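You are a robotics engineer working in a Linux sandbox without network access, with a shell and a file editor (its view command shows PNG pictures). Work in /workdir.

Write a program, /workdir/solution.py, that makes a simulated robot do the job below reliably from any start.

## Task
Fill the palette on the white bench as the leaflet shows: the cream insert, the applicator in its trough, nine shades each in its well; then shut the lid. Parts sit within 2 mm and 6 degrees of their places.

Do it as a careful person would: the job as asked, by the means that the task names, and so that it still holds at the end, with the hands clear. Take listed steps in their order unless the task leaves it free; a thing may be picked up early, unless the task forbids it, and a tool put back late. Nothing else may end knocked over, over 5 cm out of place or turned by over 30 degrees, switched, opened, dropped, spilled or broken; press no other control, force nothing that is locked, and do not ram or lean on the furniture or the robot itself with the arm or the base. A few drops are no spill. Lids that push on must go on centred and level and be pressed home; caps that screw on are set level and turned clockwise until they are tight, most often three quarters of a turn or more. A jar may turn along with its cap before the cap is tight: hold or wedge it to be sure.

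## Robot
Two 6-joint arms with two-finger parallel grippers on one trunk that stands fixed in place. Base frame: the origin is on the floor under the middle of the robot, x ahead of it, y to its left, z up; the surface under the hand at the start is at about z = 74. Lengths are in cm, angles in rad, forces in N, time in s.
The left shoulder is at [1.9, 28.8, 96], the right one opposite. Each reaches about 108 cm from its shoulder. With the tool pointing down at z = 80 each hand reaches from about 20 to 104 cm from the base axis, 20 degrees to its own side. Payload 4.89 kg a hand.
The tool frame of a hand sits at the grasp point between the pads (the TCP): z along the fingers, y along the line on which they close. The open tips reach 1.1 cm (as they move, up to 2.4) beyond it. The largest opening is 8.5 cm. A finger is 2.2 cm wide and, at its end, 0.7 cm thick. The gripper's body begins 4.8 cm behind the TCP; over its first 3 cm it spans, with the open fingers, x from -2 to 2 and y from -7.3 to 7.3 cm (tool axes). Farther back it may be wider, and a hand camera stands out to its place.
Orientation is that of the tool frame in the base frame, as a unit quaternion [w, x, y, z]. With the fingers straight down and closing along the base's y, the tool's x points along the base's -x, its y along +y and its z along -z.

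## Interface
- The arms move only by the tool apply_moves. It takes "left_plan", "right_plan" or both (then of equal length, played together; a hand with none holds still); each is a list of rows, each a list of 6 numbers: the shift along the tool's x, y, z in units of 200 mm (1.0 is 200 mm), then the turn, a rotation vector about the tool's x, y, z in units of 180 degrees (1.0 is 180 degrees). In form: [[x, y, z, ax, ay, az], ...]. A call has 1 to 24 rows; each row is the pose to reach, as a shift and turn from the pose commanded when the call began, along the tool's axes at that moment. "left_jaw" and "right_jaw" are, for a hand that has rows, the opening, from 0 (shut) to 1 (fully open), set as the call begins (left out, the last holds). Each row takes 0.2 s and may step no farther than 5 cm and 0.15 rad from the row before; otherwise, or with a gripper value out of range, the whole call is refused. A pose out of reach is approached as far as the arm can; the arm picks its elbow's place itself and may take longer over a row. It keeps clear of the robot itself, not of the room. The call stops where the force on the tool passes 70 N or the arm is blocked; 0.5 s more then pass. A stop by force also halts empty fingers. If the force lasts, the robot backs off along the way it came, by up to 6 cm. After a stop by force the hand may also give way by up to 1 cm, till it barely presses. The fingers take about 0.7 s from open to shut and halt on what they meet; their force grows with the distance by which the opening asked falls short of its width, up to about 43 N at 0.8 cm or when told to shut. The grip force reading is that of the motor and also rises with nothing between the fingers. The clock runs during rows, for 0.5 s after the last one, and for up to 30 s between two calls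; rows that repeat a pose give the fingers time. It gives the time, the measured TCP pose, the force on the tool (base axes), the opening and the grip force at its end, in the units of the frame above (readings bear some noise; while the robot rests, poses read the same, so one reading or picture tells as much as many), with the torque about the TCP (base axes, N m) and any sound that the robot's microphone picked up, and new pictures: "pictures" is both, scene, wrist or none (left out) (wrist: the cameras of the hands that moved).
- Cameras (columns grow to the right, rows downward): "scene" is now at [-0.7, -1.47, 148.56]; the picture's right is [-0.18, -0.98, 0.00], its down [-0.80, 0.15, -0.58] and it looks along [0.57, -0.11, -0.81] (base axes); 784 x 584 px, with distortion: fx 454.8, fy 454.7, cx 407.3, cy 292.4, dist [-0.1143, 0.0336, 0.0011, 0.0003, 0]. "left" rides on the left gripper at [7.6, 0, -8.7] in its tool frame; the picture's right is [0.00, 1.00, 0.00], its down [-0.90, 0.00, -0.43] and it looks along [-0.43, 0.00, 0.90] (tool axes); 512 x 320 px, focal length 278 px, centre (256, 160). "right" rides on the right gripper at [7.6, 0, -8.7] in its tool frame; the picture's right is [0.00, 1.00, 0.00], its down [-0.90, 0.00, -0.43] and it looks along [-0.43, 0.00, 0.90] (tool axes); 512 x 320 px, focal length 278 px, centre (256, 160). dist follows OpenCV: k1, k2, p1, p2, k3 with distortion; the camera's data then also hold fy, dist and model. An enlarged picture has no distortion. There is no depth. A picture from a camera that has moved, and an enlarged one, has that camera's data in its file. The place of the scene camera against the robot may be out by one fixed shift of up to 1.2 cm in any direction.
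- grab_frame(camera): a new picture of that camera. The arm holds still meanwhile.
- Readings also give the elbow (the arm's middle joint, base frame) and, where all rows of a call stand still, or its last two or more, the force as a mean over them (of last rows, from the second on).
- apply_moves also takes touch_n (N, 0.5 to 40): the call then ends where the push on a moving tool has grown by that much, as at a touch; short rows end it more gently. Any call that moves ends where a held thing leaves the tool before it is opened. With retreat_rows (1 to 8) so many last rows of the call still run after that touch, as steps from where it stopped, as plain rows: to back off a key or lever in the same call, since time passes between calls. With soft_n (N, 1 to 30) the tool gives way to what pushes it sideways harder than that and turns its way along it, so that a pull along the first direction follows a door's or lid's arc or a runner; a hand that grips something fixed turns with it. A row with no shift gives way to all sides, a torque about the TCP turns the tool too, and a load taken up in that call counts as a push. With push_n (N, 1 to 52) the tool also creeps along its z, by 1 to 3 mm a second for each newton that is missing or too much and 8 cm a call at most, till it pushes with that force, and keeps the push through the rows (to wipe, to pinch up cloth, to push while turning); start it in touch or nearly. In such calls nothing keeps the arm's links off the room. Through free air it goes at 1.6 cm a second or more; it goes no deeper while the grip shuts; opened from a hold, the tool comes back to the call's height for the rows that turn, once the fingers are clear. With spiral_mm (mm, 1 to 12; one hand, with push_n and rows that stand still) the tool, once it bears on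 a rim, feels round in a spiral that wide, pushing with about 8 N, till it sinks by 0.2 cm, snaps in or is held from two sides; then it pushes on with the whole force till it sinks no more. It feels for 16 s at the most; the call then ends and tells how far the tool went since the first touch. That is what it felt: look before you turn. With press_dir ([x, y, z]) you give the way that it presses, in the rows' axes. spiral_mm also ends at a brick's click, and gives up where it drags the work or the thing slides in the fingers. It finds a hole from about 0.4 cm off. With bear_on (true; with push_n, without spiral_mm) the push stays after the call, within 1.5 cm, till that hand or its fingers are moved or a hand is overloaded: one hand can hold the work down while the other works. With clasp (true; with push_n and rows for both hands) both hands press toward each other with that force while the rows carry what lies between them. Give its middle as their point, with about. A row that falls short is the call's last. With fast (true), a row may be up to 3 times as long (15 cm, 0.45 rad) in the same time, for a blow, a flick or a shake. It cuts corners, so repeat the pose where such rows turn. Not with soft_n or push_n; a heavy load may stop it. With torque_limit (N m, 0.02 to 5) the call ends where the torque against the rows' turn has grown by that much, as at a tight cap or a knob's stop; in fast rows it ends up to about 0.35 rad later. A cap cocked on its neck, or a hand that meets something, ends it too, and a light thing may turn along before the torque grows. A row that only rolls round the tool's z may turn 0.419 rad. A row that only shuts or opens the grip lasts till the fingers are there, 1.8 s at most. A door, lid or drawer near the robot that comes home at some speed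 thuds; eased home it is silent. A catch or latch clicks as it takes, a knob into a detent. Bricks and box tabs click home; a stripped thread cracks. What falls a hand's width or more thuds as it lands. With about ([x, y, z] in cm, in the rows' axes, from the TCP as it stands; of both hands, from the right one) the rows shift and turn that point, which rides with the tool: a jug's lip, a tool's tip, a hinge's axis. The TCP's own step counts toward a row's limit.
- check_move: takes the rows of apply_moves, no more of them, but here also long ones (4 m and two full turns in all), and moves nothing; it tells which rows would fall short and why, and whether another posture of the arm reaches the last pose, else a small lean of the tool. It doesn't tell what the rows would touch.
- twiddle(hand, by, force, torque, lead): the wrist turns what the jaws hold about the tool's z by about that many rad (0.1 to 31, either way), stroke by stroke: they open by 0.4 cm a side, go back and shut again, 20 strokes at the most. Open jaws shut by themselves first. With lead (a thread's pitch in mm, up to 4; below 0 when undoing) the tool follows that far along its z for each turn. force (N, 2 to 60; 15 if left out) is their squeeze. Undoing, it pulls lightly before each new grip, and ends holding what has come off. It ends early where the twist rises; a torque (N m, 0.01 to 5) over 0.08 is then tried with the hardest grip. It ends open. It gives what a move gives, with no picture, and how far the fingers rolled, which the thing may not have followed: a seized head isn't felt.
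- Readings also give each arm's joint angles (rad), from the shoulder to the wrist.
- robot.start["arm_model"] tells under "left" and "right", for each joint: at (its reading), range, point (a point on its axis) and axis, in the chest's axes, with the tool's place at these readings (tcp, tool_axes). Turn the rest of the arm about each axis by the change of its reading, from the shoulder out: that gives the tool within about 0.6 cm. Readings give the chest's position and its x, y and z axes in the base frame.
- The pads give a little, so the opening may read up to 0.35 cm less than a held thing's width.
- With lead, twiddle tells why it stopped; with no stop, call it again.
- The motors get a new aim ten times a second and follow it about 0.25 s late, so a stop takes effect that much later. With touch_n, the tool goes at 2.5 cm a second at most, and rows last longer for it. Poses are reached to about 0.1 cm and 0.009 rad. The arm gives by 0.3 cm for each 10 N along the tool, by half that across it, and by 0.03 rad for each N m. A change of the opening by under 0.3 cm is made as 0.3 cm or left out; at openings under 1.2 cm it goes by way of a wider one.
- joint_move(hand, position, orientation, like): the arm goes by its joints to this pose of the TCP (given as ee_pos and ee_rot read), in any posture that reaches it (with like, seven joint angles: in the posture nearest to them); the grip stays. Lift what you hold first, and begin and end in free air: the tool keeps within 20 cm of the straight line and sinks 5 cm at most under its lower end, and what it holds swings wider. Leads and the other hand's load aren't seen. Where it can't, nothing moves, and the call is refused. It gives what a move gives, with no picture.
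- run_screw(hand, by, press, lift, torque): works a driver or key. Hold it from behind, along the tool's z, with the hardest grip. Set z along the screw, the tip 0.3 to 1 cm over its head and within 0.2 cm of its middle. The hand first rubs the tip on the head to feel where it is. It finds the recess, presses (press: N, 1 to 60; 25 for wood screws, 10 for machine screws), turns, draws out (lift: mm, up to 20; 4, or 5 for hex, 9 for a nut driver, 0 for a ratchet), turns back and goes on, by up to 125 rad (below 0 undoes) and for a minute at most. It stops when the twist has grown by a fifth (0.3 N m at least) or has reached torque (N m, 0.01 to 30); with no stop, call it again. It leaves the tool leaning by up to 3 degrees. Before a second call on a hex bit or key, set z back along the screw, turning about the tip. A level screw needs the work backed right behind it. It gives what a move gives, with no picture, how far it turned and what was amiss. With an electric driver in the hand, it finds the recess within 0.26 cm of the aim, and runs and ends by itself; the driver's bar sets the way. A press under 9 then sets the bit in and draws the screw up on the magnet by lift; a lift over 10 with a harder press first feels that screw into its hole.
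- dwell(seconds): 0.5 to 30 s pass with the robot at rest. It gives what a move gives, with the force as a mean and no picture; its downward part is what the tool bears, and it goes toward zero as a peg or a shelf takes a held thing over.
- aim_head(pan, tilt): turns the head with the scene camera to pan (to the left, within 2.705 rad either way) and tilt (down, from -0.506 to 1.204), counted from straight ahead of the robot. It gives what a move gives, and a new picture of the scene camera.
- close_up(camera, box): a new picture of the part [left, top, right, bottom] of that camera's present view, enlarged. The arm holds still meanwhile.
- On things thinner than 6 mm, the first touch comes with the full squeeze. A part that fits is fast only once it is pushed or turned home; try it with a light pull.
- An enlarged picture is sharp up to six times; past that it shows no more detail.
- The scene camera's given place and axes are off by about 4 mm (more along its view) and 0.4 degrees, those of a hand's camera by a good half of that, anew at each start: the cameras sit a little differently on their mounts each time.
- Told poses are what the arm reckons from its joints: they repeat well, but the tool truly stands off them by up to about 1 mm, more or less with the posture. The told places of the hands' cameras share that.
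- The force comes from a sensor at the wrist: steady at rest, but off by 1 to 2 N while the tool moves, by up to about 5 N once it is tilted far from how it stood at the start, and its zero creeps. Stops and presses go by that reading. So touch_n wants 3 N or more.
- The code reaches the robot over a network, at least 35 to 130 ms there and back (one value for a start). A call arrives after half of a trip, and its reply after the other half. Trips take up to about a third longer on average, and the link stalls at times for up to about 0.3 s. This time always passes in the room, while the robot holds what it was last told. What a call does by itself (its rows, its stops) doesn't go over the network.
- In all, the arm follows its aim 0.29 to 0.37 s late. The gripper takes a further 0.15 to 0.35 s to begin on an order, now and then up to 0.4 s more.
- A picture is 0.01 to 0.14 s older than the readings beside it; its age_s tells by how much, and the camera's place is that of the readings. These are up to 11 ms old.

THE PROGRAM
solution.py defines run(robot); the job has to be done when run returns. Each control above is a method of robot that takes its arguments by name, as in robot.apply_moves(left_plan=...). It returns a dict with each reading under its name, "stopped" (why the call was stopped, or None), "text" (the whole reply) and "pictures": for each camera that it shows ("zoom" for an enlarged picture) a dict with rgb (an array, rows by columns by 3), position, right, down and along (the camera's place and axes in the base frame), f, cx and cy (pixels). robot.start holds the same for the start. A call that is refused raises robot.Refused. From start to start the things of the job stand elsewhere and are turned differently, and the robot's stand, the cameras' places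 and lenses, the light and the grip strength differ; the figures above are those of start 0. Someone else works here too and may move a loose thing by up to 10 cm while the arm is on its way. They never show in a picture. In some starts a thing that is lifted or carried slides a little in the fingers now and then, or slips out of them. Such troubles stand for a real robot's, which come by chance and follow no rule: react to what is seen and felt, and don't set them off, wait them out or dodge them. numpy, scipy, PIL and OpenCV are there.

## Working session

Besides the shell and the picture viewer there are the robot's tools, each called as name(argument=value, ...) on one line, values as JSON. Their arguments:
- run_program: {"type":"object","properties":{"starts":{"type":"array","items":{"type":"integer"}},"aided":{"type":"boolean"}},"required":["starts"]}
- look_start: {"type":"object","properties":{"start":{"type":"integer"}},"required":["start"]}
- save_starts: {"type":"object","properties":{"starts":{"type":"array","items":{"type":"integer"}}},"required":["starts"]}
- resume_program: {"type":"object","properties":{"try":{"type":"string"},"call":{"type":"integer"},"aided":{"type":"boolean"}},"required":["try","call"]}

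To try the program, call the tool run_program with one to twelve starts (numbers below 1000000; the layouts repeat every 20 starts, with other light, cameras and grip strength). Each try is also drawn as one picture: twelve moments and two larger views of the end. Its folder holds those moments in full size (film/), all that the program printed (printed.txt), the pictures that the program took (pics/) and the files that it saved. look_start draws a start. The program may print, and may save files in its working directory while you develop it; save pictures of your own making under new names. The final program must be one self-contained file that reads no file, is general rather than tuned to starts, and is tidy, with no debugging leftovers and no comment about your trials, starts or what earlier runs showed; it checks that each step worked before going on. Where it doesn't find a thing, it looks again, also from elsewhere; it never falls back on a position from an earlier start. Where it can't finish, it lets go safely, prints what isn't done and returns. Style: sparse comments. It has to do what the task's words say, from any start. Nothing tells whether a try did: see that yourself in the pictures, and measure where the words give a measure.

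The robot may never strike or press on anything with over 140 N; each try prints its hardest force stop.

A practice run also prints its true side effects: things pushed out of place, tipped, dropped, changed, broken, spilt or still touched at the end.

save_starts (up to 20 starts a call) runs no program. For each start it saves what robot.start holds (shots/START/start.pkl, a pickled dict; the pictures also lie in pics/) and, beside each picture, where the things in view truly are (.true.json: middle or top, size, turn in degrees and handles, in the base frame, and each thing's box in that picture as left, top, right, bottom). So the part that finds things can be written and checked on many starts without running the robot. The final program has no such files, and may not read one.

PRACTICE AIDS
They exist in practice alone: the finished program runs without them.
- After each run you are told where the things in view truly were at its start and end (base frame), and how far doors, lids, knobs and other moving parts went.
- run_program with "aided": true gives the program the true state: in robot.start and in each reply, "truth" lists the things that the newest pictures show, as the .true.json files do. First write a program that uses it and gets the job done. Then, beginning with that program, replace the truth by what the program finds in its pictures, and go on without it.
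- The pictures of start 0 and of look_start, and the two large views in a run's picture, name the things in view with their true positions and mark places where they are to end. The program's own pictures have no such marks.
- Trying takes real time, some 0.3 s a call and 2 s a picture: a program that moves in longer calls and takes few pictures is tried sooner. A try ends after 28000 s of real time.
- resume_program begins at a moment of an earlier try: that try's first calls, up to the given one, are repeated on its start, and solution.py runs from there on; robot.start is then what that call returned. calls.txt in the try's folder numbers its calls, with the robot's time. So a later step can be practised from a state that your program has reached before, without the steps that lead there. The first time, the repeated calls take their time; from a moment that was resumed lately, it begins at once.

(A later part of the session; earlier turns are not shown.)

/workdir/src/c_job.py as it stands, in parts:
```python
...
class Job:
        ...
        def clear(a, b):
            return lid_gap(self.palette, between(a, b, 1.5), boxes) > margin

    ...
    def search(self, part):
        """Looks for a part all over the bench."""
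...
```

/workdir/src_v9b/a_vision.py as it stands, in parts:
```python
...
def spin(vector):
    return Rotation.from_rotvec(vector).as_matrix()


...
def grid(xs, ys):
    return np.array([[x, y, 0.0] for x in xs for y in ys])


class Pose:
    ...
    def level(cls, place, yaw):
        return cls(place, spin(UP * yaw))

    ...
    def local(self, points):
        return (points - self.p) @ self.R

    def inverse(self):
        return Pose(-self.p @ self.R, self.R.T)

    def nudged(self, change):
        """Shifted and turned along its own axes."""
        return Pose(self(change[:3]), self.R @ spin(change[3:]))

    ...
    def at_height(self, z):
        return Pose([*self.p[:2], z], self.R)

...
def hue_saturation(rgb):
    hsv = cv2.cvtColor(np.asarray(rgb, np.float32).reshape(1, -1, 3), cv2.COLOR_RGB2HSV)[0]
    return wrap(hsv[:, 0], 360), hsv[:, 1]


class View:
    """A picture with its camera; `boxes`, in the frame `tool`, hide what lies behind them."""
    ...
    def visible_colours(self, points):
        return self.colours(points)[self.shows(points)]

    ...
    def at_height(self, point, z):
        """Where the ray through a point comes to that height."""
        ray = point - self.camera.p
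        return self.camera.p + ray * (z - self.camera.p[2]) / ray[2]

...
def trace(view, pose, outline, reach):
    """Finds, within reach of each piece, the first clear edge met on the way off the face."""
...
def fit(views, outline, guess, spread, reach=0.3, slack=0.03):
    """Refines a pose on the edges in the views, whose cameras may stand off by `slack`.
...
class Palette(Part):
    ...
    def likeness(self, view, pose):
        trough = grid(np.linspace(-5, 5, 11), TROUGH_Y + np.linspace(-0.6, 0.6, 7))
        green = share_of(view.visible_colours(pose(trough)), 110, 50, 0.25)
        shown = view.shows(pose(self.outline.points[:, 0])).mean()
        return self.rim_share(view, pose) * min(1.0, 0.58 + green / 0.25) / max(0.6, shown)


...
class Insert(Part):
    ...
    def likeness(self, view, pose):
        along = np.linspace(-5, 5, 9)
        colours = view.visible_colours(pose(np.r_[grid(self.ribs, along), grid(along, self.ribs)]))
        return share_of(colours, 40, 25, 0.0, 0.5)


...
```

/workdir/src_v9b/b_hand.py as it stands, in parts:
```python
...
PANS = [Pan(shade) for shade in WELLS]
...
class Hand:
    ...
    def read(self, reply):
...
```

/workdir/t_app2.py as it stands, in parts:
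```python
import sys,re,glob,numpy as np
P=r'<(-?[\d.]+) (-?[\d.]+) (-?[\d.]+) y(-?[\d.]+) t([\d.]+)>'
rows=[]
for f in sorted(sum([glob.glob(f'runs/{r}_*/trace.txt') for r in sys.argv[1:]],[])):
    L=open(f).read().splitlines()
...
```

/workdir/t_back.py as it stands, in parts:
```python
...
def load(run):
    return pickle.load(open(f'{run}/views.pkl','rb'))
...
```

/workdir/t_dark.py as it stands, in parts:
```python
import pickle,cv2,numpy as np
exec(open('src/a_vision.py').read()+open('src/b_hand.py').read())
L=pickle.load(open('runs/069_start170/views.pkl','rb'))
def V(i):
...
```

```bash
cd /workdir && cat > t_hues.py <<'E'
import pickle,cv2,numpy as np,glob,re,sys,collections
exec(open('src/a_vision.py').read()+open('src/b_hand.py').read())
P=r'<(-?[\d.]+) (-?[\d.]+) (-?[\d.]+) y(-?[\d.]+) t([\d.]+)>'
D=collections.defaultdict(list); by={p.name:p for p in PANS}
for run in sorted(sum([glob.glob(f'runs/{r}_*') for r in sys.argv[1:]],[])):
    try: L=pickle.load(open(run+'/views.pkl','rb'))
    except Exception: continue
    cache={}
    def V(i):
        if i not in cache:
            if len(cache)>8: cache.clear()
            d=L[i]; cache[i]=View(dict(d['pic'],rgb=cv2.imdecode(d['pic']['rgb'],1)),d['white'],d['mount'],d['tool'] and Pose(*d['tool']),d['boxes'])
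        return cache[i]
    for l in open(run+'/trace.txt'):
        m=re.search(r'< check +\w+ (\w+) \(([V\d ]+)\) -> '+P,l)
        if m and m.group(1) in by:
            pose=Pose.level([float(m.group(k)) for k in (3,4,5)],0); rows=[]
            for i in m.group(2).replace('V','').split():
                v=V(int(i)); cs=v.visible_colours(pose(grid(*[np.linspace(-0.65,0.65,5)]*2)))
                if len(cs)<10: continue
                c=np.median(cs,0); h,s=hue_saturation(c[None]); rows.append((h[0],s[0],c.max()/v.brightest,by[m.group(1)].likeness(v,pose)>0))
            if rows: D[m.group(1)].append((run[5:],np.array(rows,float)))
pickle.dump(dict(D),open('/tmp/hues.pkl','wb'))
for n,rs in D.items():
    a=np.concatenate([r for _,r in rs]); p=by[n]
    print(n.ljust(9),len(rs),'hue',np.percentile(a[:,0],[0,1,50,99,100]).round(0),'lim',p.hue-p.hue_range,p.hue+p.hue_range,'sat',np.percentile(a[:,1],[0,1,50,99,100]).round(2),p.saturation,'val',np.percentile(a[:,2],[0,50,100]).round(2),'fail views %.3f'%(1-a[:,3].mean()),'checks w/ <=1 ok:',sum(r[:,3].sum()<=1 for _,r in rs))
E
time python3 t_hues.py 056 058 059 060 066 068 069
```

```text
ivory     269 hue [ 30.  31.  34.  54. 101.] lim 15 65 sat [0.09 0.1  0.16 0.26 0.27] (0.0, 0.4) val [0.64 1.06 1.17] fail views 0.001 checks w/ <=1 ok: 0
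peach     261 hue [23. 24. 25. 29. 29.] lim 17 35 sat [0.54 0.56 0.59 0.8  0.83] (0.45, 0.88) val [0.59 0.8  1.08] fail views 0.000 checks w/ <=1 ok: 0
lemon     339 hue [51. 52. 53. 55. 55.] lim 42 62 sat [0.51 0.66 0.71 0.9  0.92] (0.55, 1.01) val [0.61 0.81 1.14] fail views 0.001 checks w/ <=1 ok: 1
pink      291 hue [-15. -14. -11.  -5.  -3.] lim -22 6 sat [0.4  0.41 0.43 0.5  0.51] (0.3, 0.7) val [0.61 0.8  1.07] fail views 0.000 checks w/ <=1 ok: 0
coral     193 hue [3. 4. 7. 8. 9.] lim -4 10 sat [0.75 0.78 0.82 0.96 0.97] (0.55, 1.01) val [0.76 1.02 1.15] fail views 0.000 checks w/ <=1 ok: 0
marigold  254 hue [28. 30. 34. 34. 36.] lim 25 41 sat [0.98 0.98 0.99 0.99 1.  ] (0.8, 1.01) val [0.7  0.92 1.04] fail views 0.000 checks w/ <=1 ok: 0
lilac     229 hue [-101. -101.  -99.  -88.  -83.] lim -117 -67 sat [0.34 0.34 0.35 0.4  0.42] (0.2, 0.65) val [0.49 0.86 1.04] fail views 0.000 checks w/ <=1 ok: 0
berry     154 hue [-42. -41. -38. -29. -28.] lim -54 -14 sat [0.69 0.72 0.8  0.92 0.93] (0.6, 1.01) val [0.46 0.67 0.9 ] fail views 0.000 checks w/ <=1 ok: 0
cocoa     150 hue [ 9. 10. 20. 22. 24.] lim 10 28 sat [0.56 0.68 0.75 0.91 0.92] (0.45, 1.01) val [0.28 0.41 0.5 ] fail views 0.014 checks w/ <=1 ok: 3
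real	0m34.451s
user	0m25.519s
sys	0m1.905s
```

```bash
cd /workdir && cat > t_hung.py <<'E'
import pickle,cv2,numpy as np,glob,re,sys
exec(open('src/a_vision.py').read()+open('src/b_hand.py').read())
P=r'<(-?[\d.]+) (-?[\d.]+) (-?[\d.]+) y(-?[\d.]+) t([\d.]+)>'
by={p.name:p for p in PANS}
def pose_of(m): m=np.array(m,float); return Pose.level(m[:3],np.radians(m[3]))
def d(pose,place): o=place.local(pose.p); n=pose.R[:,2]@place.R; return 'off %5.2f %5.2f z%.2f up(%5.2f %5.2f)'%(*o,-n[0],-n[1])
for run in sorted(sum([glob.glob(f'runs/{r}*') for r in sys.argv[1:]],[])):
    L=pickle.load(open(run+'/views.pkl','rb')); T=open(run+'/trace.txt').read().splitlines()
    def V(i):
        e=L[i]; return View(dict(e['pic'],rgb=cv2.imdecode(e['pic']['rgb'],1)),e['white'],e['mount'],e['tool'] and Pose(*e['tool']),e['boxes'])
    for k,l in enumerate(T):
        if '> shove_home' not in l: continue
        name=l.split('shove_home')[1].split()[1]; part=by[name]
        old,place=[pose_of(m) for m in re.findall(P,l)]
        if not (old.p[2]-place.p[2]<0.165 or 'all' in sys.argv): continue
        fp=[x for x in T[max(0,k-60):k] if 'find_place' in x][-3:]; views=[]
        for x in fp:
            if 'None' in x: continue
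            v=V(int(re.search(r' V(\d+)',x).group(1))); f=pose_of(re.findall(P,x)[0]).at_height(place.p[2])
            v.camera=place@f.inverse()@v.camera; views.append(v)
        a=fit(views,part.outline,place,(0.2,0.2,0.3,0.1,0.1,0.05),0.2,0.005)
        hung=[place.nudged([0.3*x,0.3*y,0.2,0.12*y,-0.12*x,0]) if 0 else Pose(place([0.3*x,0.3*y,0.2]),place.R@spin([0.12*y,-0.12*x,0])) for x,y in ((1,0),(-1,0),(0,1),(0,-1))]
        b=max([fit(views,part.outline,g,(0.2,0.2,0.3,0.1,0.1,0.05),0.2,0.005) for g in hung],key=lambda r:r[1])
        print(run[5:],name.ljust(8),d(a[0],place),'%.2f'%a[1],'|',d(b[0],place),'%.2f'%b[1])
E
python3 t_hung.py 068 069 060_start113 056_start139 060_start121
```

```text
056_start139 lemon    off -0.05 -0.16 z0.15 up( 0.00 -0.12) 1.00 | off -0.05 -0.16 z0.15 up( 0.00 -0.12) 1.00
060_start121 pink     off  0.01  0.18 z0.17 up(-0.01  0.12) 1.00 | off  0.01  0.18 z0.17 up(-0.01  0.12) 1.00
068_start172 pink     off  0.14  0.03 z0.15 up(-0.13 -0.00) 0.85 | off -0.33  0.03 z0.21 up(-0.13 -0.00) 1.00
068_start172 pink     off -0.11 -0.03 z0.15 up( 0.25 -0.01) 0.73 | off -0.32 -0.04 z0.21 up(-0.13 -0.01) 1.00
068_start178 lemon    off -0.15 -0.03 z0.15 up( 0.14  0.01) 0.85 | off  0.33 -0.02 z0.20 up( 0.12  0.01) 1.00
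068_start178 lemon    off -0.14 -0.02 z0.11 up( 0.23  0.03) 0.83 | off  0.33 -0.02 z0.20 up( 0.12  0.01) 1.00
068_start178 lemon    off -0.19 -0.19 z-0.05 up(-0.03 -0.01) 0.81 | off -0.17 -0.19 z-0.10 up(-0.04 -0.10) 0.67
068_start178 lemon    off -0.18 -0.18 z-0.10 up(-0.05 -0.05) 0.83 | off -0.20 -0.22 z-0.03 up( 0.00 -0.04) 0.67
069_start164 marigold off -0.15  0.02 z0.15 up( 0.14  0.00) 0.67 | off  0.41  0.02 z0.21 up( 0.13  0.01) 1.00
069_start166 marigold off -0.14 -0.01 z0.14 up( 0.11 -0.02) 0.77 | off  0.42 -0.01 z0.22 up( 0.13  0.00) 1.00
069_start166 marigold off -0.15  0.06 z0.11 up( 0.09  0.01) 0.79 | off  0.40  0.05 z0.22 up( 0.12  0.01) 1.00
069_start170 lemon    off  0.04 -0.15 z0.14 up( 0.01  0.16) 0.83 | off  0.04  0.29 z0.20 up( 0.00  0.12) 1.00
069_start170 coral    off  0.10 -0.24 z0.07 up( 0.13  0.15) 0.62 | off  0.05 -0.34 z0.22 up( 0.02 -0.15) 1.00
069_start170 cocoa    off  0.31 -0.01 z0.16 up( 0.14 -0.00) 1.00 | off  0.31 -0.01 z0.16 up( 0.14 -0.00) 1.00
069_start170 cocoa    off  0.29 -0.01 z0.16 up( 0.13 -0.00) 1.00 | off  0.29 -0.01 z0.17 up( 0.13 -0.00) 1.00
069_start170 cocoa    off  0.29 -0.01 z0.17 up( 0.13 -0.00) 1.00 | off  0.29 -0.01 z0.17 up( 0.13 -0.00) 1.00
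069_start170 cocoa    off  0.28 -0.01 z0.16 up( 0.13 -0.01) 1.00 | off  0.28 -0.01 z0.16 up( 0.14 -0.01) 1.00
069_start172 marigold off  0.15 -0.04 z0.13 up(-0.12  0.00) 0.77 | off -0.36 -0.04 z0.22 up(-0.12 -0.01) 1.00
069_start172 marigold off  0.16  0.07 z0.14 up(-0.13 -0.01) 0.85 | off -0.35  0.07 z0.21 up(-0.12  0.00) 1.00
069_start175 ivory    off  0.05 -0.07 z0.03 up(-0.05  0.14) 0.69 | off  0.01  0.42 z0.18 up(-0.00  0.12) 0.94
069_start175 lemon    off  0.08 -0.14 z0.12 up(-0.01  0.18) 0.83 | off  0.08  0.27 z0.21 up(-0.00  0.13) 1.00
069_start175 pink     off  0.12  0.06 z0.09 up(-0.20  0.02) 0.73 | off -0.41  0.05 z0.21 up(-0.13  0.00) 1.00
069_start178 ivory    off  0.12 -0.02 z-0.27 up(-0.15  0.14) 0.62 | off  0.01 -0.35 z0.16 up(-0.00 -0.13) 0.90
```

```bash
cd /workdir && grep -n "lemon" runs/068_start178/trace.txt | grep "< measure\|check\|is_seated" | sed 's/([0-9. ]*) 0.20 0.01//' | sed -n '/\[42[0-9]/,$p' | cut -c1-175 | head -24
```

```text
731:[428]   < measure  lemon (V110 V111 V112) (<68.05 -9.91 75.07 y-99.3 t0.000>)  -> (<67.91 -9.70 75.01 y-98.6 t0.032> 0.75)
732:[428]  < check  right lemon (V110 V111 V112) -> <67.91 -9.70 75.01 y-98.6 t0.032>
733:[428]  < is_seated  right lemon <67.91 -9.70 75.01 y-98.6 t0.032> -> True
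860:[502]   < measure  lemon (V113 V114 V115) (<68.08 -9.89 75.07 y-100.5 t0.000>)  -> (<67.91 -9.82 74.98 y-97.5 t0.143> 0.58)
867:[502]   < measure  lemon (V113 V114 V115) (<68.38 -10.39 75.27 y22.5 t0.000> <68.38 -10.29 75.27 y30.0 t0.000> <68.38 -10.39 75.27 y22.5 t0.000>) (0.30 0.30 0.60 0.20 0.20
868:[502]  < check  right lemon (V113 V114 V115) -> <68.33 -10.34 75.44 y22.8 t0.195>
869:[502]  < is_seated  right lemon <68.33 -10.34 75.44 y22.8 t0.195> -> False
904:[508]   < measure  lemon (V131 V132 V133) (<68.10 -9.82 75.07 y-100.0 t0.000>)  -> (<67.95 -9.60 75.01 y-99.7 t0.030> 0.81)
905:[508]  < check  right lemon (V131 V132 V133) -> <67.95 -9.60 75.01 y-99.7 t0.030>
906:[508]  < is_seated  right lemon <67.95 -9.60 75.01 y-99.7 t0.030> -> False
951:[538]   < measure  lemon (V135 V136 V137) (<68.14 -9.81 75.07 y-100.0 t0.000>)  -> (<67.99 -9.61 74.97 y-99.5 t0.071> 0.77)
952:[538]  < check  right lemon (V135 V136 V137) -> <67.99 -9.61 74.97 y-99.5 t0.071>
953:[538]  < is_seated  right lemon <67.99 -9.61 74.97 y-99.5 t0.071> -> True
984:[544]   < measure  lemon (V138 V139 V140) (<68.09 -9.86 75.07 y-100.4 t0.000>)  -> (<67.99 -9.68 75.12 y-98.6 t0.027> 0.65)
990:[544]   < measure  lemon (V138 V139 V140) (<68.39 -10.26 75.27 y22.5 t0.000> <68.29 -10.26 75.27 y22.5 t0.000>) (0.30 0.30 0.60 0.20 0.20 0.10) 0.30 0.01 -> (<68.33 -10.24
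991:[544]  < check  right lemon (V138 V139 V140) -> <68.33 -10.24 75.48 y20.7 t0.018>
992:[544]  < is_seated  right lemon <68.33 -10.24 75.48 y20.7 t0.018> -> False
1018:[550]   < measure  lemon (V141 V142 V143) (<68.15 -9.81 75.07 y-100.0 t0.000>)  -> (<68.00 -9.59 75.00 y-99.9 t0.049> 0.83)
1019:[550]  < check  right lemon (V141 V142 V143) -> <68.00 -9.59 75.00 y-99.9 t0.049>
1020:[550]  < is_seated  right lemon <68.00 -9.59 75.00 y-99.9 t0.049> -> False
1074:[580]   < measure  lemon (V145 V146 V147) (<68.15 -9.79 75.07 y-100.0 t0.000>)  -> (<68.02 -9.58 74.99 y-99.6 t0.057> 0.75)
1075:[580]  < check  right lemon (V145 V146 V147) -> <68.02 -9.58 74.99 y-99.6 t0.057>
1076:[580]  < is_seated  right lemon <68.02 -9.58 74.99 y-99.6 t0.057> -> True
1107:[586]   < measure  lemon (V148 V149 V150) (<68.13 -9.82 75.07 y-100.3 t0.000>)  -> (<68.05 -9.69 75.02 y-99.4 t0.077> 0.65)
```

```bash
cd /workdir && ls && wc -l src/*.py && cat build.sh
```

```text
__pycache__
aim.py
ap.py
apl.py
ba.py
ba2.py
build.sh
chk.py
cl.py
col.py
col2.py
col3.py
collect10.py
dump10.py
dump10b.py
dumpl.py
ed.py
exp
exphead.py
explib.py
final_v8.py
fix0.npy
ih.py
ih2.py
lay.py
layouts.txt
miss.py
mont.py
nv.py
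ov.py
pics
pl.py
r057.txt
r068.txt
rel.py
rp.py
rt.py
runs
shots
shv.py
slide.py
sm.py
solution.py
src
src_v1
src_v2
src_v3
src_v4
src_v5
src_v6
src_v7
src_v8
src_v8b
src_v9a
src_v9b
st_tips.py
start0
t.py
t1.py
t10.py
t2.py
t3.py
t4.py
t5.py
t6.py
t7.py
t8.py
t9.py
t_app.py
t_app2.py
t_back.py
t_dark.py
t_hues.py
t_hung.py
t_shoves.py
t_trays.py
tr.sh
truth.py
vt.py
vw.py
  613 src/a_vision.py
  178 src/b_hand.py
  845 src/c_job.py
   98 src/d_debug.py
 1734 total
#!/bin/bash
# ./build.sh [extra files...]   or  ./build.sh final
cd /workdir
if [ "$1" = final ]; then cat src/a_vision.py src/b_hand.py src/c_job.py > solution.py
else cat src/a_vision.py src/b_hand.py src/c_job.py src/d_debug.py "$@" > solution.py; fi
python3 -m py_compile solution.py && wc -l solution.py
```

```bash
cd /workdir && cat src/a_vision.py
```

```text
"""Fills the eyeshadow palette as its leaflet shows and shuts the lid. Lengths in cm, angles in rad."""
import contextlib
import copy
import itertools

import cv2
import numpy as np
from scipy import fft, ndimage
from scipy.optimize import least_squares
from scipy.spatial.transform import Rotation

UP = np.array([0.0, 0.0, 1.0])
QUARTER = np.pi / 2
BENCH = 74.0
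NO_BOXES = np.empty((0, 2, 3))

# The leaflet's rows, from the hinge toward the trough.
LEAFLET = [["ivory", "peach", "lemon"], ["pink", "coral", "marigold"], ["lilac", "berry", "cocoa"]]

# Each shade's shape, hue with its leeway (degrees), saturation, and brightness over that of the tray.
SHADES = {
    "ivory": ("square", 40, 25, (0.0, 0.4), (1.6, 99)),
    "peach": ("round", 26, 9, (0.45, 0.88), (1.45, 99)),
    "lemon": ("square", 52, 10, (0.55, 1.01), (1.2, 99)),
    "pink": ("square", -8, 14, (0.3, 0.7), (1.2, 99)),
    "coral": ("round", 3, 7, (0.55, 1.01), (1.45, 99)),
    "marigold": ("square", 33, 8, (0.8, 1.01), (1.2, 99)),
    "lilac": ("square", -92, 25, (0.2, 0.65), (1.2, 99)),
    "berry": ("round", -34, 20, (0.6, 1.01), (0.7, 99)),
    "cocoa": ("round", 19, 9, (0.45, 1.01), (0.4, 1.45)),
}

# The palette's frame lies in the middle of its rim's plane, with y toward the hinge.
PALETTE_HALF = (6.2, 7.25)
PALETTE_HEIGHT = 1.2
POCKET_Y, POCKET_HALF, POCKET_DEPTH = 1.05, 5.5, 0.48
TROUGH_Y, TROUGH_HALF = -5.75, 0.8
HINGE_Y, LID_LENGTH, LID_OPEN, LID_SHUT_HEIGHT = 7.2, 14.5, np.radians(140), 0.4
INSERT_HALF, INSERT_THICK, WELL_HALF, PITCH = 5.45, 0.3, 1.36, 3.4
PAN_HALF, POWDER_HALF, LABEL_RADIUS, PAN_THICK = 1.3, 1.245, 0.95, 0.35
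STICK_RADIUS, HANDLE_HALF, FERRULE_END, STICK_HALF = 0.35, 2.62, 3.63, 5.05
WELLS = {shade: np.array([(column - 1) * PITCH, (1 - row) * PITCH, 0.0])
         for row, shades in enumerate(LEAFLET) for column, shade in enumerate(shades)}


# ---------------------------------------------------------------- geometry

def wrap(angle, period=2 * np.pi):
    return (angle + period / 2) % period - period / 2


def spin(vector):
    return Rotation.from_rotvec(vector).as_matrix()


def apart(a, b):
    return float(np.hypot(*(a - b)[:2]))


def grid(xs, ys):
    return np.array([[x, y, 0.0] for x in xs for y in ys])


class Pose:
    def __init__(self, place, axes):
        self.p, self.R = np.array(place, float), np.array(axes, float)

    @classmethod
    def level(cls, place, yaw):
        return cls(place, spin(UP * yaw))

    @classmethod
    def leaning(cls, place, yaw, swing):
        return cls(place, spin(swing) @ spin(UP * yaw))

    def __call__(self, points):
        return self.p + np.asarray(points, float) @ self.R.T

    def __matmul__(self, other):
        return Pose(self(other.p), self.R @ other.R)

    def local(self, points):
        return (points - self.p) @ self.R

    def inverse(self):
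        return Pose(-self.p @ self.R, self.R.T)

    def nudged(self, change):
        """Shifted and turned along its own axes."""
        return Pose(self(change[:3]), self.R @ spin(change[3:]))

    def advanced(self, shift):
        """Shifted along its own axes."""
        return Pose(self(shift), self.R)

    def moved(self, shift):
        return Pose(self.p + shift, self.R)

    def at_height(self, z):
        return Pose([*self.p[:2], z], self.R)

    def change_to(self, other):
        return np.r_[self.local(other.p), Rotation.from_matrix(self.R.T @ other.R).as_rotvec()]

    @property
    def yaw(self):
        return float(np.arctan2(self.R[1, 0] - self.R[0, 1], self.R[0, 0] + self.R[1, 1]))

    @property
    def swing(self):
        """The turn about a level axis that is left when the yaw is taken out."""
        return Rotation.from_matrix(self.R @ spin(-UP * self.yaw)).as_rotvec()

    @property
    def tilt(self):
        return float(np.arccos(np.clip(self.R[2, 2], -1, 1)))


def mean_pose(poses):
    yaw = np.angle(sum(np.exp(1j * pose.yaw) for pose in poses))
    return Pose.level(np.mean([pose.p for pose in poses], 0), yaw)


def inside_boxes(points, boxes):
    """How far points lie outside the nearest box; boxes are pairs of low and high corners."""
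    points = points[..., None, :]
    return np.maximum(boxes[:, 0] - points, points - boxes[:, 1]).max(-1).min(-1)


def behind_boxes(eye, points, boxes):
    ray = points[..., None, :] - eye
    ray = np.where(np.abs(ray) < 1e-9, 1e-9, ray)
    a, b = (boxes[:, 0] - eye) / ray, (boxes[:, 1] - eye) / ray
    enter, leave = np.minimum(a, b).max(-1), np.maximum(a, b).min(-1)
    return ((enter < leave) & (enter < 1) & (leave > 0)).any(-1)


# ---------------------------------------------------------------- pictures

def white_of(rgb):
    """The colour cast: the commonest tint among the bright pixels."""
    pixels = rgb[::3, ::3].reshape(-1, 3).astype(float)
    pixels = pixels[(pixels.max(1) < 250) & (pixels.min(1) > 30)]
    if len(pixels) < 50:
        return np.ones(3)
    tint = np.log(pixels) - np.log(pixels).mean(1, keepdims=True)
    weight = pixels.min(1) ** 2
    mode = np.average(tint, 0, weight)
    for spread in (0.2, 0.1, 0.05, 0.05):
        mode = np.average(tint, 0, weight * np.exp(-((tint - mode) ** 2).sum(1) / (2 * spread ** 2)) + 1e-9)
    return np.exp(mode)


def hue_saturation(rgb):
    hsv = cv2.cvtColor(np.asarray(rgb, np.float32).reshape(1, -1, 3), cv2.COLOR_RGB2HSV)[0]
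    return wrap(hsv[:, 0], 360), hsv[:, 1]


class View:
    """A picture with its camera; `boxes`, in the frame `tool`, hide what lies behind them."""

    def __init__(self, picture, white=None, mount=np.zeros(6), tool=None, boxes=None):
        self.white = white_of(picture["rgb"]) if white is None else white
        self.image = (picture["rgb"] / self.white).astype(np.float32)
        self.told = Pose(picture["position"], np.array([picture[k] for k in ("right", "down", "along")]).T)
        self.camera = self.told.nudged(mount)
        self.focal, self.centre = picture["f"], np.array([picture["cx"], picture["cy"]]) - 0.5
        self.tool, self.boxes = tool, boxes
        self.brightest = np.percentile(self.image[::4, ::4].min(-1), 90)
        self.searches = {}

    def pixels(self, points):
        q = self.camera.local(points)
        return self.focal * q[..., :2] / np.maximum(q[..., 2:], 1e-3) + self.centre

    def density(self, point):
        return self.focal / np.linalg.norm(point - self.camera.p)

    def shows(self, points):
        pixels = self.pixels(points)
        seen = ((pixels > 1) & (pixels < np.array(self.image.shape[1::-1]) - 2)).all(-1)
        if self.boxes is not None:
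            seen &= ~behind_boxes(self.tool.local(self.camera.p), self.tool.local(points), self.boxes)
        return seen

    def colours(self, points, blur=0.0):
        image = cv2.GaussianBlur(self.image, (0, 0), blur) if blur > 0.4 else self.image
        pixels = self.pixels(points).astype(np.float32)
        rows = pixels.reshape(-1, pixels.shape[-2], 2)
        found = cv2.remap(image, rows[..., 0], rows[..., 1], cv2.INTER_LINEAR, borderMode=cv2.BORDER_REPLICATE)
        return found.reshape(*pixels.shape[:-1], 3)

    def hidden_by(self, boxes):
        view = copy.copy(self)
        view.boxes, view.searches = np.r_[self.boxes, boxes], {}
        return view

    def faces(self, pose):
        sight = pose.local(self.camera.p)
        return sight[2] > 0.4 * np.linalg.norm(sight)

    def visible_colours(self, points):
        return self.colours(points)[self.shows(points)]

    def roughness(self, points):
        """For those of the points that show: 0 on bare ground, up to 1 at the edge of anything."""
        around = points[:, None] + grid(*[(-0.05, 0.05)] * 2)
        logs = np.log(self.colours(around, 0.07 * self.density(points[0])) + 12)
        return np.minimum(np.linalg.norm(np.ptp(logs, axis=1), axis=-1) / 0.15, 1)[self.shows(points)]

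    def at_height(self, point, z):
        """Where the ray through a point comes to that height."""
        ray = point - self.camera.p
        return self.camera.p + ray * (z - self.camera.p[2]) / ray[2]

    def on_plane(self, pixels, pose, camera=None, height=0.0):
        """Where the pixels' rays come to that height in a pose's frame."""
        camera = camera or self.camera
        rays = np.c_[(pixels - self.centre) / self.focal, np.ones(len(pixels))] @ camera.R.T @ pose.R
        eye = pose.local(camera.p)
        return eye + rays * ((height - eye[2]) / rays[:, 2])[:, None]


# ---------------------------------------------------------------- outlines

SAMPLES = 9
EDGE_SWELL = 0.015


def edge(start, end, normal, wall, piece, height=0.0):
    """A straight top edge in pieces; its normal points off the face, over a wall that deep."""
    start, end = np.array([*start, height]), np.array([*end, height])
    count = max(1, round(np.linalg.norm(end - start) / piece))
    points = np.linspace(start, end, count * SAMPLES).reshape(count, SAMPLES, 3)
    return [(row, np.tile([*normal, 0.0], (SAMPLES, 1)), wall) for row in points]


def rectangle(middle, half, outward, wall, piece, corner=0.2):
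    pieces = []
    for axis, sign in itertools.product((0, 1), (-1, 1)):
        normal = np.eye(2)[axis] * sign
        along = np.eye(2)[1 - axis] * (half[1 - axis] - corner)
        foot = np.array(middle[:2]) + normal * half[axis]
        pieces += edge(foot - along, foot + along, normal * outward, wall, piece)
    return pieces


def circle(radius, wall, count):
    angles = np.linspace(0, 2 * np.pi, count * SAMPLES, endpoint=False).reshape(count, SAMPLES)
    normals = np.stack([np.cos(angles), np.sin(angles), 0 * angles], -1)
    return [(row * radius, row, wall) for row in normals]


class Outline:
    """Edge pieces, with `contrast`, which rates the colour profiles taken across them."""

    def __init__(self, pieces, contrast):
        self.points, self.normals, self.walls = (np.array(column) for column in zip(*pieces))
        self.contrast = contrast


def orange_ends(profiles):
    return -np.gradient(profiles[..., 0] - profiles[..., 2], axis=-1)


def cream_ends(profiles):
    return -np.gradient(profiles.mean(-1), axis=-1) / 5


def colour_changes(profiles):
    slope = np.gradient(profiles, axis=-2)
    grey = slope.mean(-1, keepdims=True)
    return np.sqrt(((slope - grey) ** 2).sum(-1) + 0.4 * grey[..., 0] ** 2)


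def tint_changes(profiles):
    """Rises where the colour departs from that of the face, whatever the shading."""
    tint = profiles[:, :4].mean(1, keepdims=True) + 1e-3
    tint /= np.linalg.norm(tint, axis=-1, keepdims=True)
    foreign = np.linalg.norm(profiles - (profiles * tint).sum(-1, keepdims=True) * tint, axis=-1)
    ceiling = np.linalg.norm(profiles[:, :4].mean(1), axis=-1, keepdims=True) + 40
    return np.gradient(np.minimum(foreign, ceiling), axis=-1)


def trace(view, pose, outline, reach):
    """Finds, within reach of each piece, the first clear edge met on the way off the face."""
    density = view.density(pose.p)
    step = max(0.5 / density, reach / 40)
    offsets = np.arange(-reach - 2 * step, reach + 2.5 * step, step)
    middle, normal = outline.points[:, SAMPLES // 2], outline.normals[:, SAMPLES // 2]
    eye = pose.local(view.camera.p)
    wall_shown = np.maximum(((eye - middle) * normal).sum(1) * outline.walls / eye[2], 0)
    points = pose(outline.points[:, :, None] + outline.normals[:, :, None] * offsets[:, None])
    usable = view.shows(pose(outline.points[:, ::SAMPLES // 2])).all(1)
    ranked = np.sort(view.colours(points), axis=1)
    profiles = ndimage.gaussian_filter1d(ranked[:, 2:-2].mean(1), max(0.7, 0.012 / step), axis=1)
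    strength = outline.contrast(profiles) / (step * density) * view.shows(points[:, SAMPLES // 2])
    inner = strength[:, 1:-1]
    peaks = (inner >= strength[:, :-2]) & (inner > strength[:, 2:]) & (strength[:, 2:] != 0)
    peaks &= inner > np.maximum(0.4 * inner.max(1, keepdims=True), 0.5)
    found = np.flatnonzero(usable & peaks.any(1))
    at = peaks[found].argmax(1) + 1
    before, top, after = (strength[found, at + k] for k in (-1, 0, 1))
    shift = offsets[at] + step * 0.5 * (before - after) / (before - 2 * top + after)
    pixels = view.pixels(pose(middle[found] + normal[found] * shift[:, None]))
    scale = np.sqrt(0.012 ** 2 + (0.4 / density) ** 2 + wall_shown[found] ** 2)
    return Trace(view, pixels, middle[found], normal[found], scale, int(usable.sum()))


class Trace:
    def __init__(self, view, pixels, points, normals, scale, sought):
        self.view, self.pixels, self.points, self.normals = view, pixels, points, normals
        self.scale, self.sought = scale, sought

    def misfit(self, pose, camera=None, swell=0.0):
        seen = self.view.on_plane(self.pixels, pose, camera, self.points[:, 2])
        return (((seen - self.points) * self.normals).sum(1) - swell) / self.scale


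def solve(misfit, spread, start, leeway):
    """Robust least squares over parameters that are zero but for `spread`."""
    spread = np.asarray(spread, float)

    def residuals(scaled):
        errors = misfit(scaled * spread)
        return np.r_[np.sign(errors) * leeway * np.sqrt(np.log1p((errors / leeway) ** 2)), scaled]

    return least_squares(residuals, start / spread, method="lm", xtol=1e-4, ftol=1e-4).x * spread


def fit(views, outline, guess, spread, reach=0.3, slack=0.03):
    """Refines a pose on the edges in the views, whose cameras may stand off by `slack`.

    Gives the pose with the share of edges that agree.
    """
    slacks = [slack] * (2 * len(views)) if len(views) > 1 else []

    def poses(values):
        pose = guess.nudged(values[:6])
        return [pose.moved([x, y, 0]) for x, y in values[7:].reshape(-1, 2)] or [pose]

    def misfits(values):
        return [t.misfit(pose, swell=values[6]) for t, pose in zip(traces, poses(values))]

    change = np.zeros(7 + len(slacks))
    for distance, leeway in ((reach, 8), (reach * 0.7, 4), (0.12, 2), (0.1, 1.5)):
        traces = [trace(view, pose, outline, max(distance, 3 / view.density(pose.p)))
                  for view, pose in zip(views, poses(change))]
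        change = solve(lambda values: np.concatenate(misfits(values)), (*spread, EDGE_SWELL, *slacks), change, leeway)
    agreeing = [t.normals[np.abs(misfit) < 2.5] for t, misfit in zip(traces, misfits(change))]
    normals = np.concatenate(agreeing)[:, :2]
    pinned = np.linalg.eigvalsh(normals.T @ normals)[0] > 1.5
    return guess.nudged(change[:6]), len(normals) / sum(t.sought for t in traces) if pinned else 0.0


def calibrate(views, outline, guess):
    """Finds the camera's true seat on the hand from views of one level outline at a known height."""
    traces = []
    for view, start in views:
        pose, _ = fit([view], outline, start, (0.3, 0.3, 0.4, 0.01, 0.01, 0.03), 0.4)
        traces.append(trace(view, pose, outline, max(0.1, 3 / view.density(pose.p))))

    def misfit(values):
        pose = guess.nudged(np.r_[values[6:8], 0, 0, 0, values[8]])
        return np.concatenate([t.misfit(pose, t.view.told.nudged(values[:6])) for t in traces])

    values = np.zeros(9)
    for leeway in (20, 4, 1.5):
        values = solve(misfit, (0.3, 0.3, 0.3, 0.006, 0.006, 0.006, 1, 1, 0.1), values, leeway)
    share = np.sum(np.abs(misfit(values)) < 2.5) / max(1, sum(t.sought for t in traces))
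    return values[:6], guess.nudged(np.r_[values[6:8], 0, 0, 0, values[8]]), share


# ---------------------------------------------------------------- searching a picture

def candidates(view, outline, centre, radius, turns, density, count):
    """Poses near `centre` at which the picture's edges run along the outline, best first."""
    size = np.abs(outline.points).max() * np.sqrt(2)
    cells = fft.next_fast_len(int(2 * (radius + size) * density) + 2)
    axis = (np.arange(cells) - cells // 2) / density
    points = centre + np.stack([*np.meshgrid(axis, axis, indexing="ij"), np.zeros((cells, cells))], -1)
    plan = np.log(view.colours(points, 0.5 * view.density(centre) / density) + 12)
    plan = cv2.GaussianBlur(plan, (0, 0), 0.8)
    slope = np.gradient(plan, axis=0) + 1j * np.gradient(plan, axis=1)
    grey = slope.mean(-1, keepdims=True)
    slope = np.concatenate([2 * (slope - grey), grey], -1)
    seen = cv2.resize(view.shows(points[::2, ::2]).astype(np.float32), (cells, cells))
    field = (slope ** 2).sum(-1) / ((np.abs(slope) ** 2).sum(-1) + 0.03 ** 2)
    spectrum = fft.fft2((field * seen).astype(np.complex64))
    edges = outline.points.reshape(-1, 3)
    ahead = edges + 0.01 * np.cross(UP, outline.normals.reshape(-1, 3))
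    plane, scores = Pose.level(centre, 0), []
    for turn in turns:
        places, next_places = (view.on_plane(view.pixels(centre + a @ turn.T), plane) @ [density, density * 1j, 0]
                               for a in (edges, ahead))
        template = np.zeros((cells, cells), np.complex64)
        at = np.round(places.real).astype(int) % cells, np.round(places.imag).astype(int) % cells
        np.add.at(template, at, -np.exp(2j * np.angle(next_places - places)) / len(places))
        scores.append(fft.ifft2(spectrum * fft.fft2(template).conj()).real)
    scores = np.array(scores) * (np.abs(points - centre).max(-1) <= radius)
    peaks = np.argwhere((scores > 0.2) & (scores == ndimage.maximum_filter(scores, (3, 5, 5), mode="wrap")))
    peaks = sorted(map(tuple, peaks), key=lambda peak: -scores[peak])[:count]
    return [(float(scores[peak]), Pose(points[peak[1:]], turns[peak[0]])) for peak in peaks]


def share_of(colours, hue, hue_range, low, high=1.01):
    if len(colours) == 0:
        return 0.0
    hues, saturations = hue_saturation(colours)
    hue_fits = (np.abs(wrap(hues - hue, 360)) < hue_range) | (saturations < 0.16)
    return float(np.mean(hue_fits & (saturations >= low) & (saturations < high)))


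def tray_around(view, points):
    """The brightness at the points if they lie on a dark tray, else None."""
    colours = view.visible_colours(points)
    if len(colours) < len(points) / 3:
        return None
    colour = np.median(colours, 0)
    return colour.mean() if colour.mean() < 0.65 * view.brightest and np.ptp(colour) < 0.25 * colour.max() else None


RING = np.array([points[0] for points, _, _ in circle(1, 0, 24)])


def shows_label(view, pose):
    """Whether there is a white disc on grey metal, as on a pan's back."""
    label, metal = pose(RING * (LABEL_RADIUS - 0.17)), pose(RING * (LABEL_RADIUS + 0.17))
    shown = view.shows(label) & view.shows(metal)
    label, metal = view.colours(label)[shown], view.colours(metal)[shown]
    plain = np.all([np.ptp(colours, axis=1) < 0.3 * colours.max(1) for colours in (label, metal)], 0)
    return np.sum(plain & (metal.mean(1) < 0.85 * label.mean(1))) > max(10, 0.75 * shown.sum())


class Part:
    """What can be searched for: an outline, the turns at which it repeats and a test of its colours.

    A part's frame lies on its top (the applicator's on its axis). `perch` is that frame's height over the
    palette's rim while the part rests in its tray, `depth` how far below the frame the fingertips take it,
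    `bite` how far at the least, `shifts` how far off its middle they may, and `agreement` the share of its
    edges that a true find shows.
    """

    leans, bite = (0.15, 0.3), 0.24

    def spot(self, view, centre, radius, avoid=(), leaning=False):
        """The best match in the picture as (score, pose), or None."""
        key = (id(self.outline), *centre, radius, leaning)
        if key not in view.searches:
            swings = [lean * np.array([np.cos(a), np.sin(a), 0]) for lean in self.leans
                      for a in np.linspace(0, 2 * np.pi, int(4 + 10 * lean), endpoint=False)] if leaning else [0 * UP]
            turns = [spin(swing) @ spin(UP * k * self.period / self.turns)
                     for swing in swings if not leaning or view.faces(Pose(centre, spin(swing)))
                     for k in range(self.turns)]
            view.searches[key] = candidates(view, self.outline, centre, radius, turns, self.density, 150)
        rated = [(score * self.likeness(view, pose), pose) for score, pose in view.searches[key]
                 if all(apart(pose.p, place) > 1.5 for place in avoid)]
        best = max(rated, key=lambda match: match[0], default=(0, None))
        return best if best[0] > self.least else None

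    @property
    def held_outline(self):
        return self.outline

    def upright(self, pose):
        """The pose without any turn that the part's shape doesn't show."""
        return pose

    def leans_much(self, pose):
        return pose.tilt * self.half[0] > 0.2

    @property
    def blocks(self):
        """The middle and half size of each solid piece."""
        return [((0, 0), self.half)]

    def corners(self, pose):
        return np.array([pose(list(itertools.product((x - a, x + a), (y - b, y + b), self.heights)))
                         for (x, y), (a, b) in self.blocks]).reshape(-1, 3)

    def boxes(self, pose):
        corners = self.corners(pose).reshape(-1, 8, 3)
        return np.stack([corners.min(1) - 0.1, corners.max(1) + 0.1], 1)


class Palette(Part):
    name, period, turns, density, least = "palette", 2 * np.pi, 90, 3.5, 0.35
    half, agreement = PALETTE_HALF, 0.6
    outline = Outline(edge((-5.9, -7.25), (5.9, -7.25), (0, -1), PALETTE_HEIGHT, 1.3)
                      + edge((-6.2, -6.9), (-6.2, 6.5), (-1, 0), PALETTE_HEIGHT, 1.3)
                      + edge((6.2, -6.9), (6.2, 6.5), (1, 0), PALETTE_HEIGHT, 1.3)
                      + rectangle((0, POCKET_Y), (POCKET_HALF, POCKET_HALF), -1, POCKET_DEPTH, 1.3, 0.4)
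                      + rectangle((0, TROUGH_Y), (POCKET_HALF, TROUGH_HALF), -1, 0.8, 1.3, 0.4),
                      orange_ends)

    def rim_share(self, view, pose):
        rim = np.r_[grid((-5.85, 5.85), np.linspace(-6.5, 6.5, 14)), grid(np.linspace(-5, 5, 11), (-6.9, -4.7, 6.9))]
        return share_of(view.visible_colours(pose(rim)), 24, 13, 0.5)

    def likeness(self, view, pose):
        trough = grid(np.linspace(-5, 5, 11), TROUGH_Y + np.linspace(-0.6, 0.6, 7))
        green = share_of(view.visible_colours(pose(trough)), 110, 50, 0.25)
        shown = view.shows(pose(self.outline.points[:, 0])).mean()
        return self.rim_share(view, pose) * min(1.0, 0.58 + green / 0.25) / max(0.6, shown)


def well_edges(middles, piece):
    return [part for middle in middles
            for part in rectangle(middle, (WELL_HALF, WELL_HALF), -1, INSERT_THICK, piece)]


class Insert(Part):
    name, period, turns, density, least = "insert", QUARTER, 30, 6, 0.3
    half, heights = (INSERT_HALF, INSERT_HALF), (-INSERT_THICK, 0.0)
    width, opening, squeeze, loose, depth, perch = 2 * (PITCH - WELL_HALF), 4.8, 3.65, 4.5, 0.65, 0.4
    bite, shifts, agreement = 0.38, (0.0, -PITCH, PITCH), 0.65
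    outline = Outline(well_edges(WELLS.values(), 0.8) + rectangle((0, 0), (INSERT_HALF,) * 2, 1, INSERT_THICK, 1.3),
                      cream_ends)
    ribs = PITCH * np.array([-1.5, -0.5, 0.5, 1.5])
    blocks = [(np.roll([rib, 0], k), np.roll([PITCH / 2 - WELL_HALF, INSERT_HALF], k)) for rib in ribs for k in (0, 1)]

    def likeness(self, view, pose):
        along = np.linspace(-5, 5, 9)
        colours = view.visible_colours(pose(np.r_[grid(self.ribs, along), grid(along, self.ribs)]))
        return share_of(colours, 40, 25, 0.0, 0.5)


class Applicator(Part):
    name, period, turns, density, least = "applicator", np.pi, 45, 8, 0.3
    half, heights = (STICK_HALF, STICK_RADIUS), (-STICK_RADIUS, STICK_RADIUS)
    width, opening, squeeze, loose, depth, perch = 2 * STICK_RADIUS, 2.0, 0.3, 1.3, 0.5, 0.42
    shifts, agreement = (0.0, -1.3, 1.3), 0.55
    pieces = [piece for side in (-1, 1) for piece in
              edge((-2.4, side * STICK_RADIUS), (2.4, side * STICK_RADIUS), (0, side), 0, 0.6)
              + edge((side * HANDLE_HALF, -0.12), (side * HANDLE_HALF, 0.12), (side, 0), 0, 0.12, 0.34)
              + edge((side * FERRULE_END, -0.12), (side * FERRULE_END, 0.12), (side, 0), 0, 0.12, 0.28)]
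    outline, on_dark = Outline(pieces, colour_changes), Outline(pieces, cream_ends)

    def upright(self, pose):
        x, y, z = pose.R[:, 0]
        return Pose(pose.p, spin(UP * np.arctan2(y, x)) @ spin([0, -np.arcsin(z), 0]))

    def likeness(self, view, pose):
        handle, *ends = (view.visible_colours(pose(grid(xs, (-0.1, 0, 0.1)) + 0.2 * UP)) for xs in (
            np.linspace(-2.2, 2.2, 9), (-3.3, -3.1, -2.9), (2.9, 3.1, 3.3), (-4.6, -4.3, -4.0), (4.0, 4.3, 4.6)))
        if min(len(colours) for colours in (handle, *ends)) == 0:
            return 0.0
        copper = min(share_of(ferrule, 28, 16, 0.25) for ferrule in ends[:2])
        dark = max(np.median(tip) for tip in ends[2:]) < 0.45 * np.median(handle)
        on_tray = tray_around(view, pose(grid(np.linspace(-2, 2, 5), (-1.6, 1.6)))) is not None
        return dark * share_of(handle, 40, 25, 0.0, 0.45) * min(1.0, 3 * copper) * (1.0 if on_tray else 0.7)


class Pan(Part):
    density, least, leans, agreement = 10, 0.4, (0.3, 0.55, 0.8, 1.05), 0.82
    half, heights = (PAN_HALF, PAN_HALF), (-PAN_THICK, 0.0)
    width, opening, squeeze, loose, depth, perch = 2 * PAN_HALF, 3.4, 2.2, 2.68, 0.54, 0.45
    outlines = {"square": Outline(rectangle((0, 0), (POWDER_HALF,) * 2, 1, 0, 0.5), tint_changes),
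                "round": Outline(circle(POWDER_HALF, 0, 16), tint_changes)}
    pale = Outline(rectangle((0, 0), ((POWDER_HALF + PAN_HALF) / 2,) * 2, 1, 0, 0.5), colour_changes)

    def __init__(self, name):
        self.name = name
        self.shape, self.hue, self.hue_range, self.saturation, self.over_tray = SHADES[name]
        self.outline = self.pale if name == "ivory" else self.outlines[self.shape]
        self.period, self.turns = (QUARTER, 12) if self.shape == "square" else (0.0, 1)
        self.shifts = (0.0, -0.6, 0.6, -1.1, 1.1) if self.shape == "square" else (0.0, -0.5, 0.5)

    @property
    def held_outline(self):
        return self.outlines[self.shape]

    def powder(self, view, pose):
        """The colour that shows there if it is this shade's, else None."""
        colours = view.visible_colours(pose(grid(*[np.linspace(-0.65, 0.65, 5)] * 2)))
        if len(colours) < 10:
            return None
        colour = np.median(colours, 0)
        return colour if share_of(colour[None], self.hue, self.hue_range, *self.saturation) else None

    def likeness(self, view, pose):
        colour = self.powder(view, pose)
        if colour is None:
            return 0.0
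        around = pose(self.outline.points[:, 0] + self.outline.normals[:, 0] * 0.45)
        if self.name == "ivory" and colour.max() < 0.8 * np.median(view.colours(around).max(-1)):
            return 0.0
        if shows_label(view, pose):
            return 0.0
        tray = tray_around(view, pose(self.outline.points[:, 0] * 1.9))
        if tray is None:
            return 0.7
        return float(self.over_tray[0] < colour.max() / tray < self.over_tray[1])


class UpturnedPan(Pan):
    """A pan that lies face down."""

    agreement, label = 0.65, circle(LABEL_RADIUS, 0, 16)
    outlines = {"square": Outline(label + rectangle((0, 0), Pan.half, 1, PAN_THICK, 0.7), colour_changes),
                "round": Outline(label + circle(PAN_HALF, PAN_THICK, 8), colour_changes)}

    def __init__(self, name):
        super().__init__(name)
        self.outline = self.held_outline

    def likeness(self, view, pose):
        if not shows_label(view, pose):
            return 0.0
        # The trays' posts are round and plain too, but bear no print.
        margin = view.colours(pose(RING * (LABEL_RADIUS - 0.17))).mean(1)
        middle = view.colours(pose(grid(*[np.linspace(-0.4, 0.4, 11)] * 2))).mean(1)
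        return float(np.percentile(middle, 10) < 0.9 * np.percentile(margin, 30))
```

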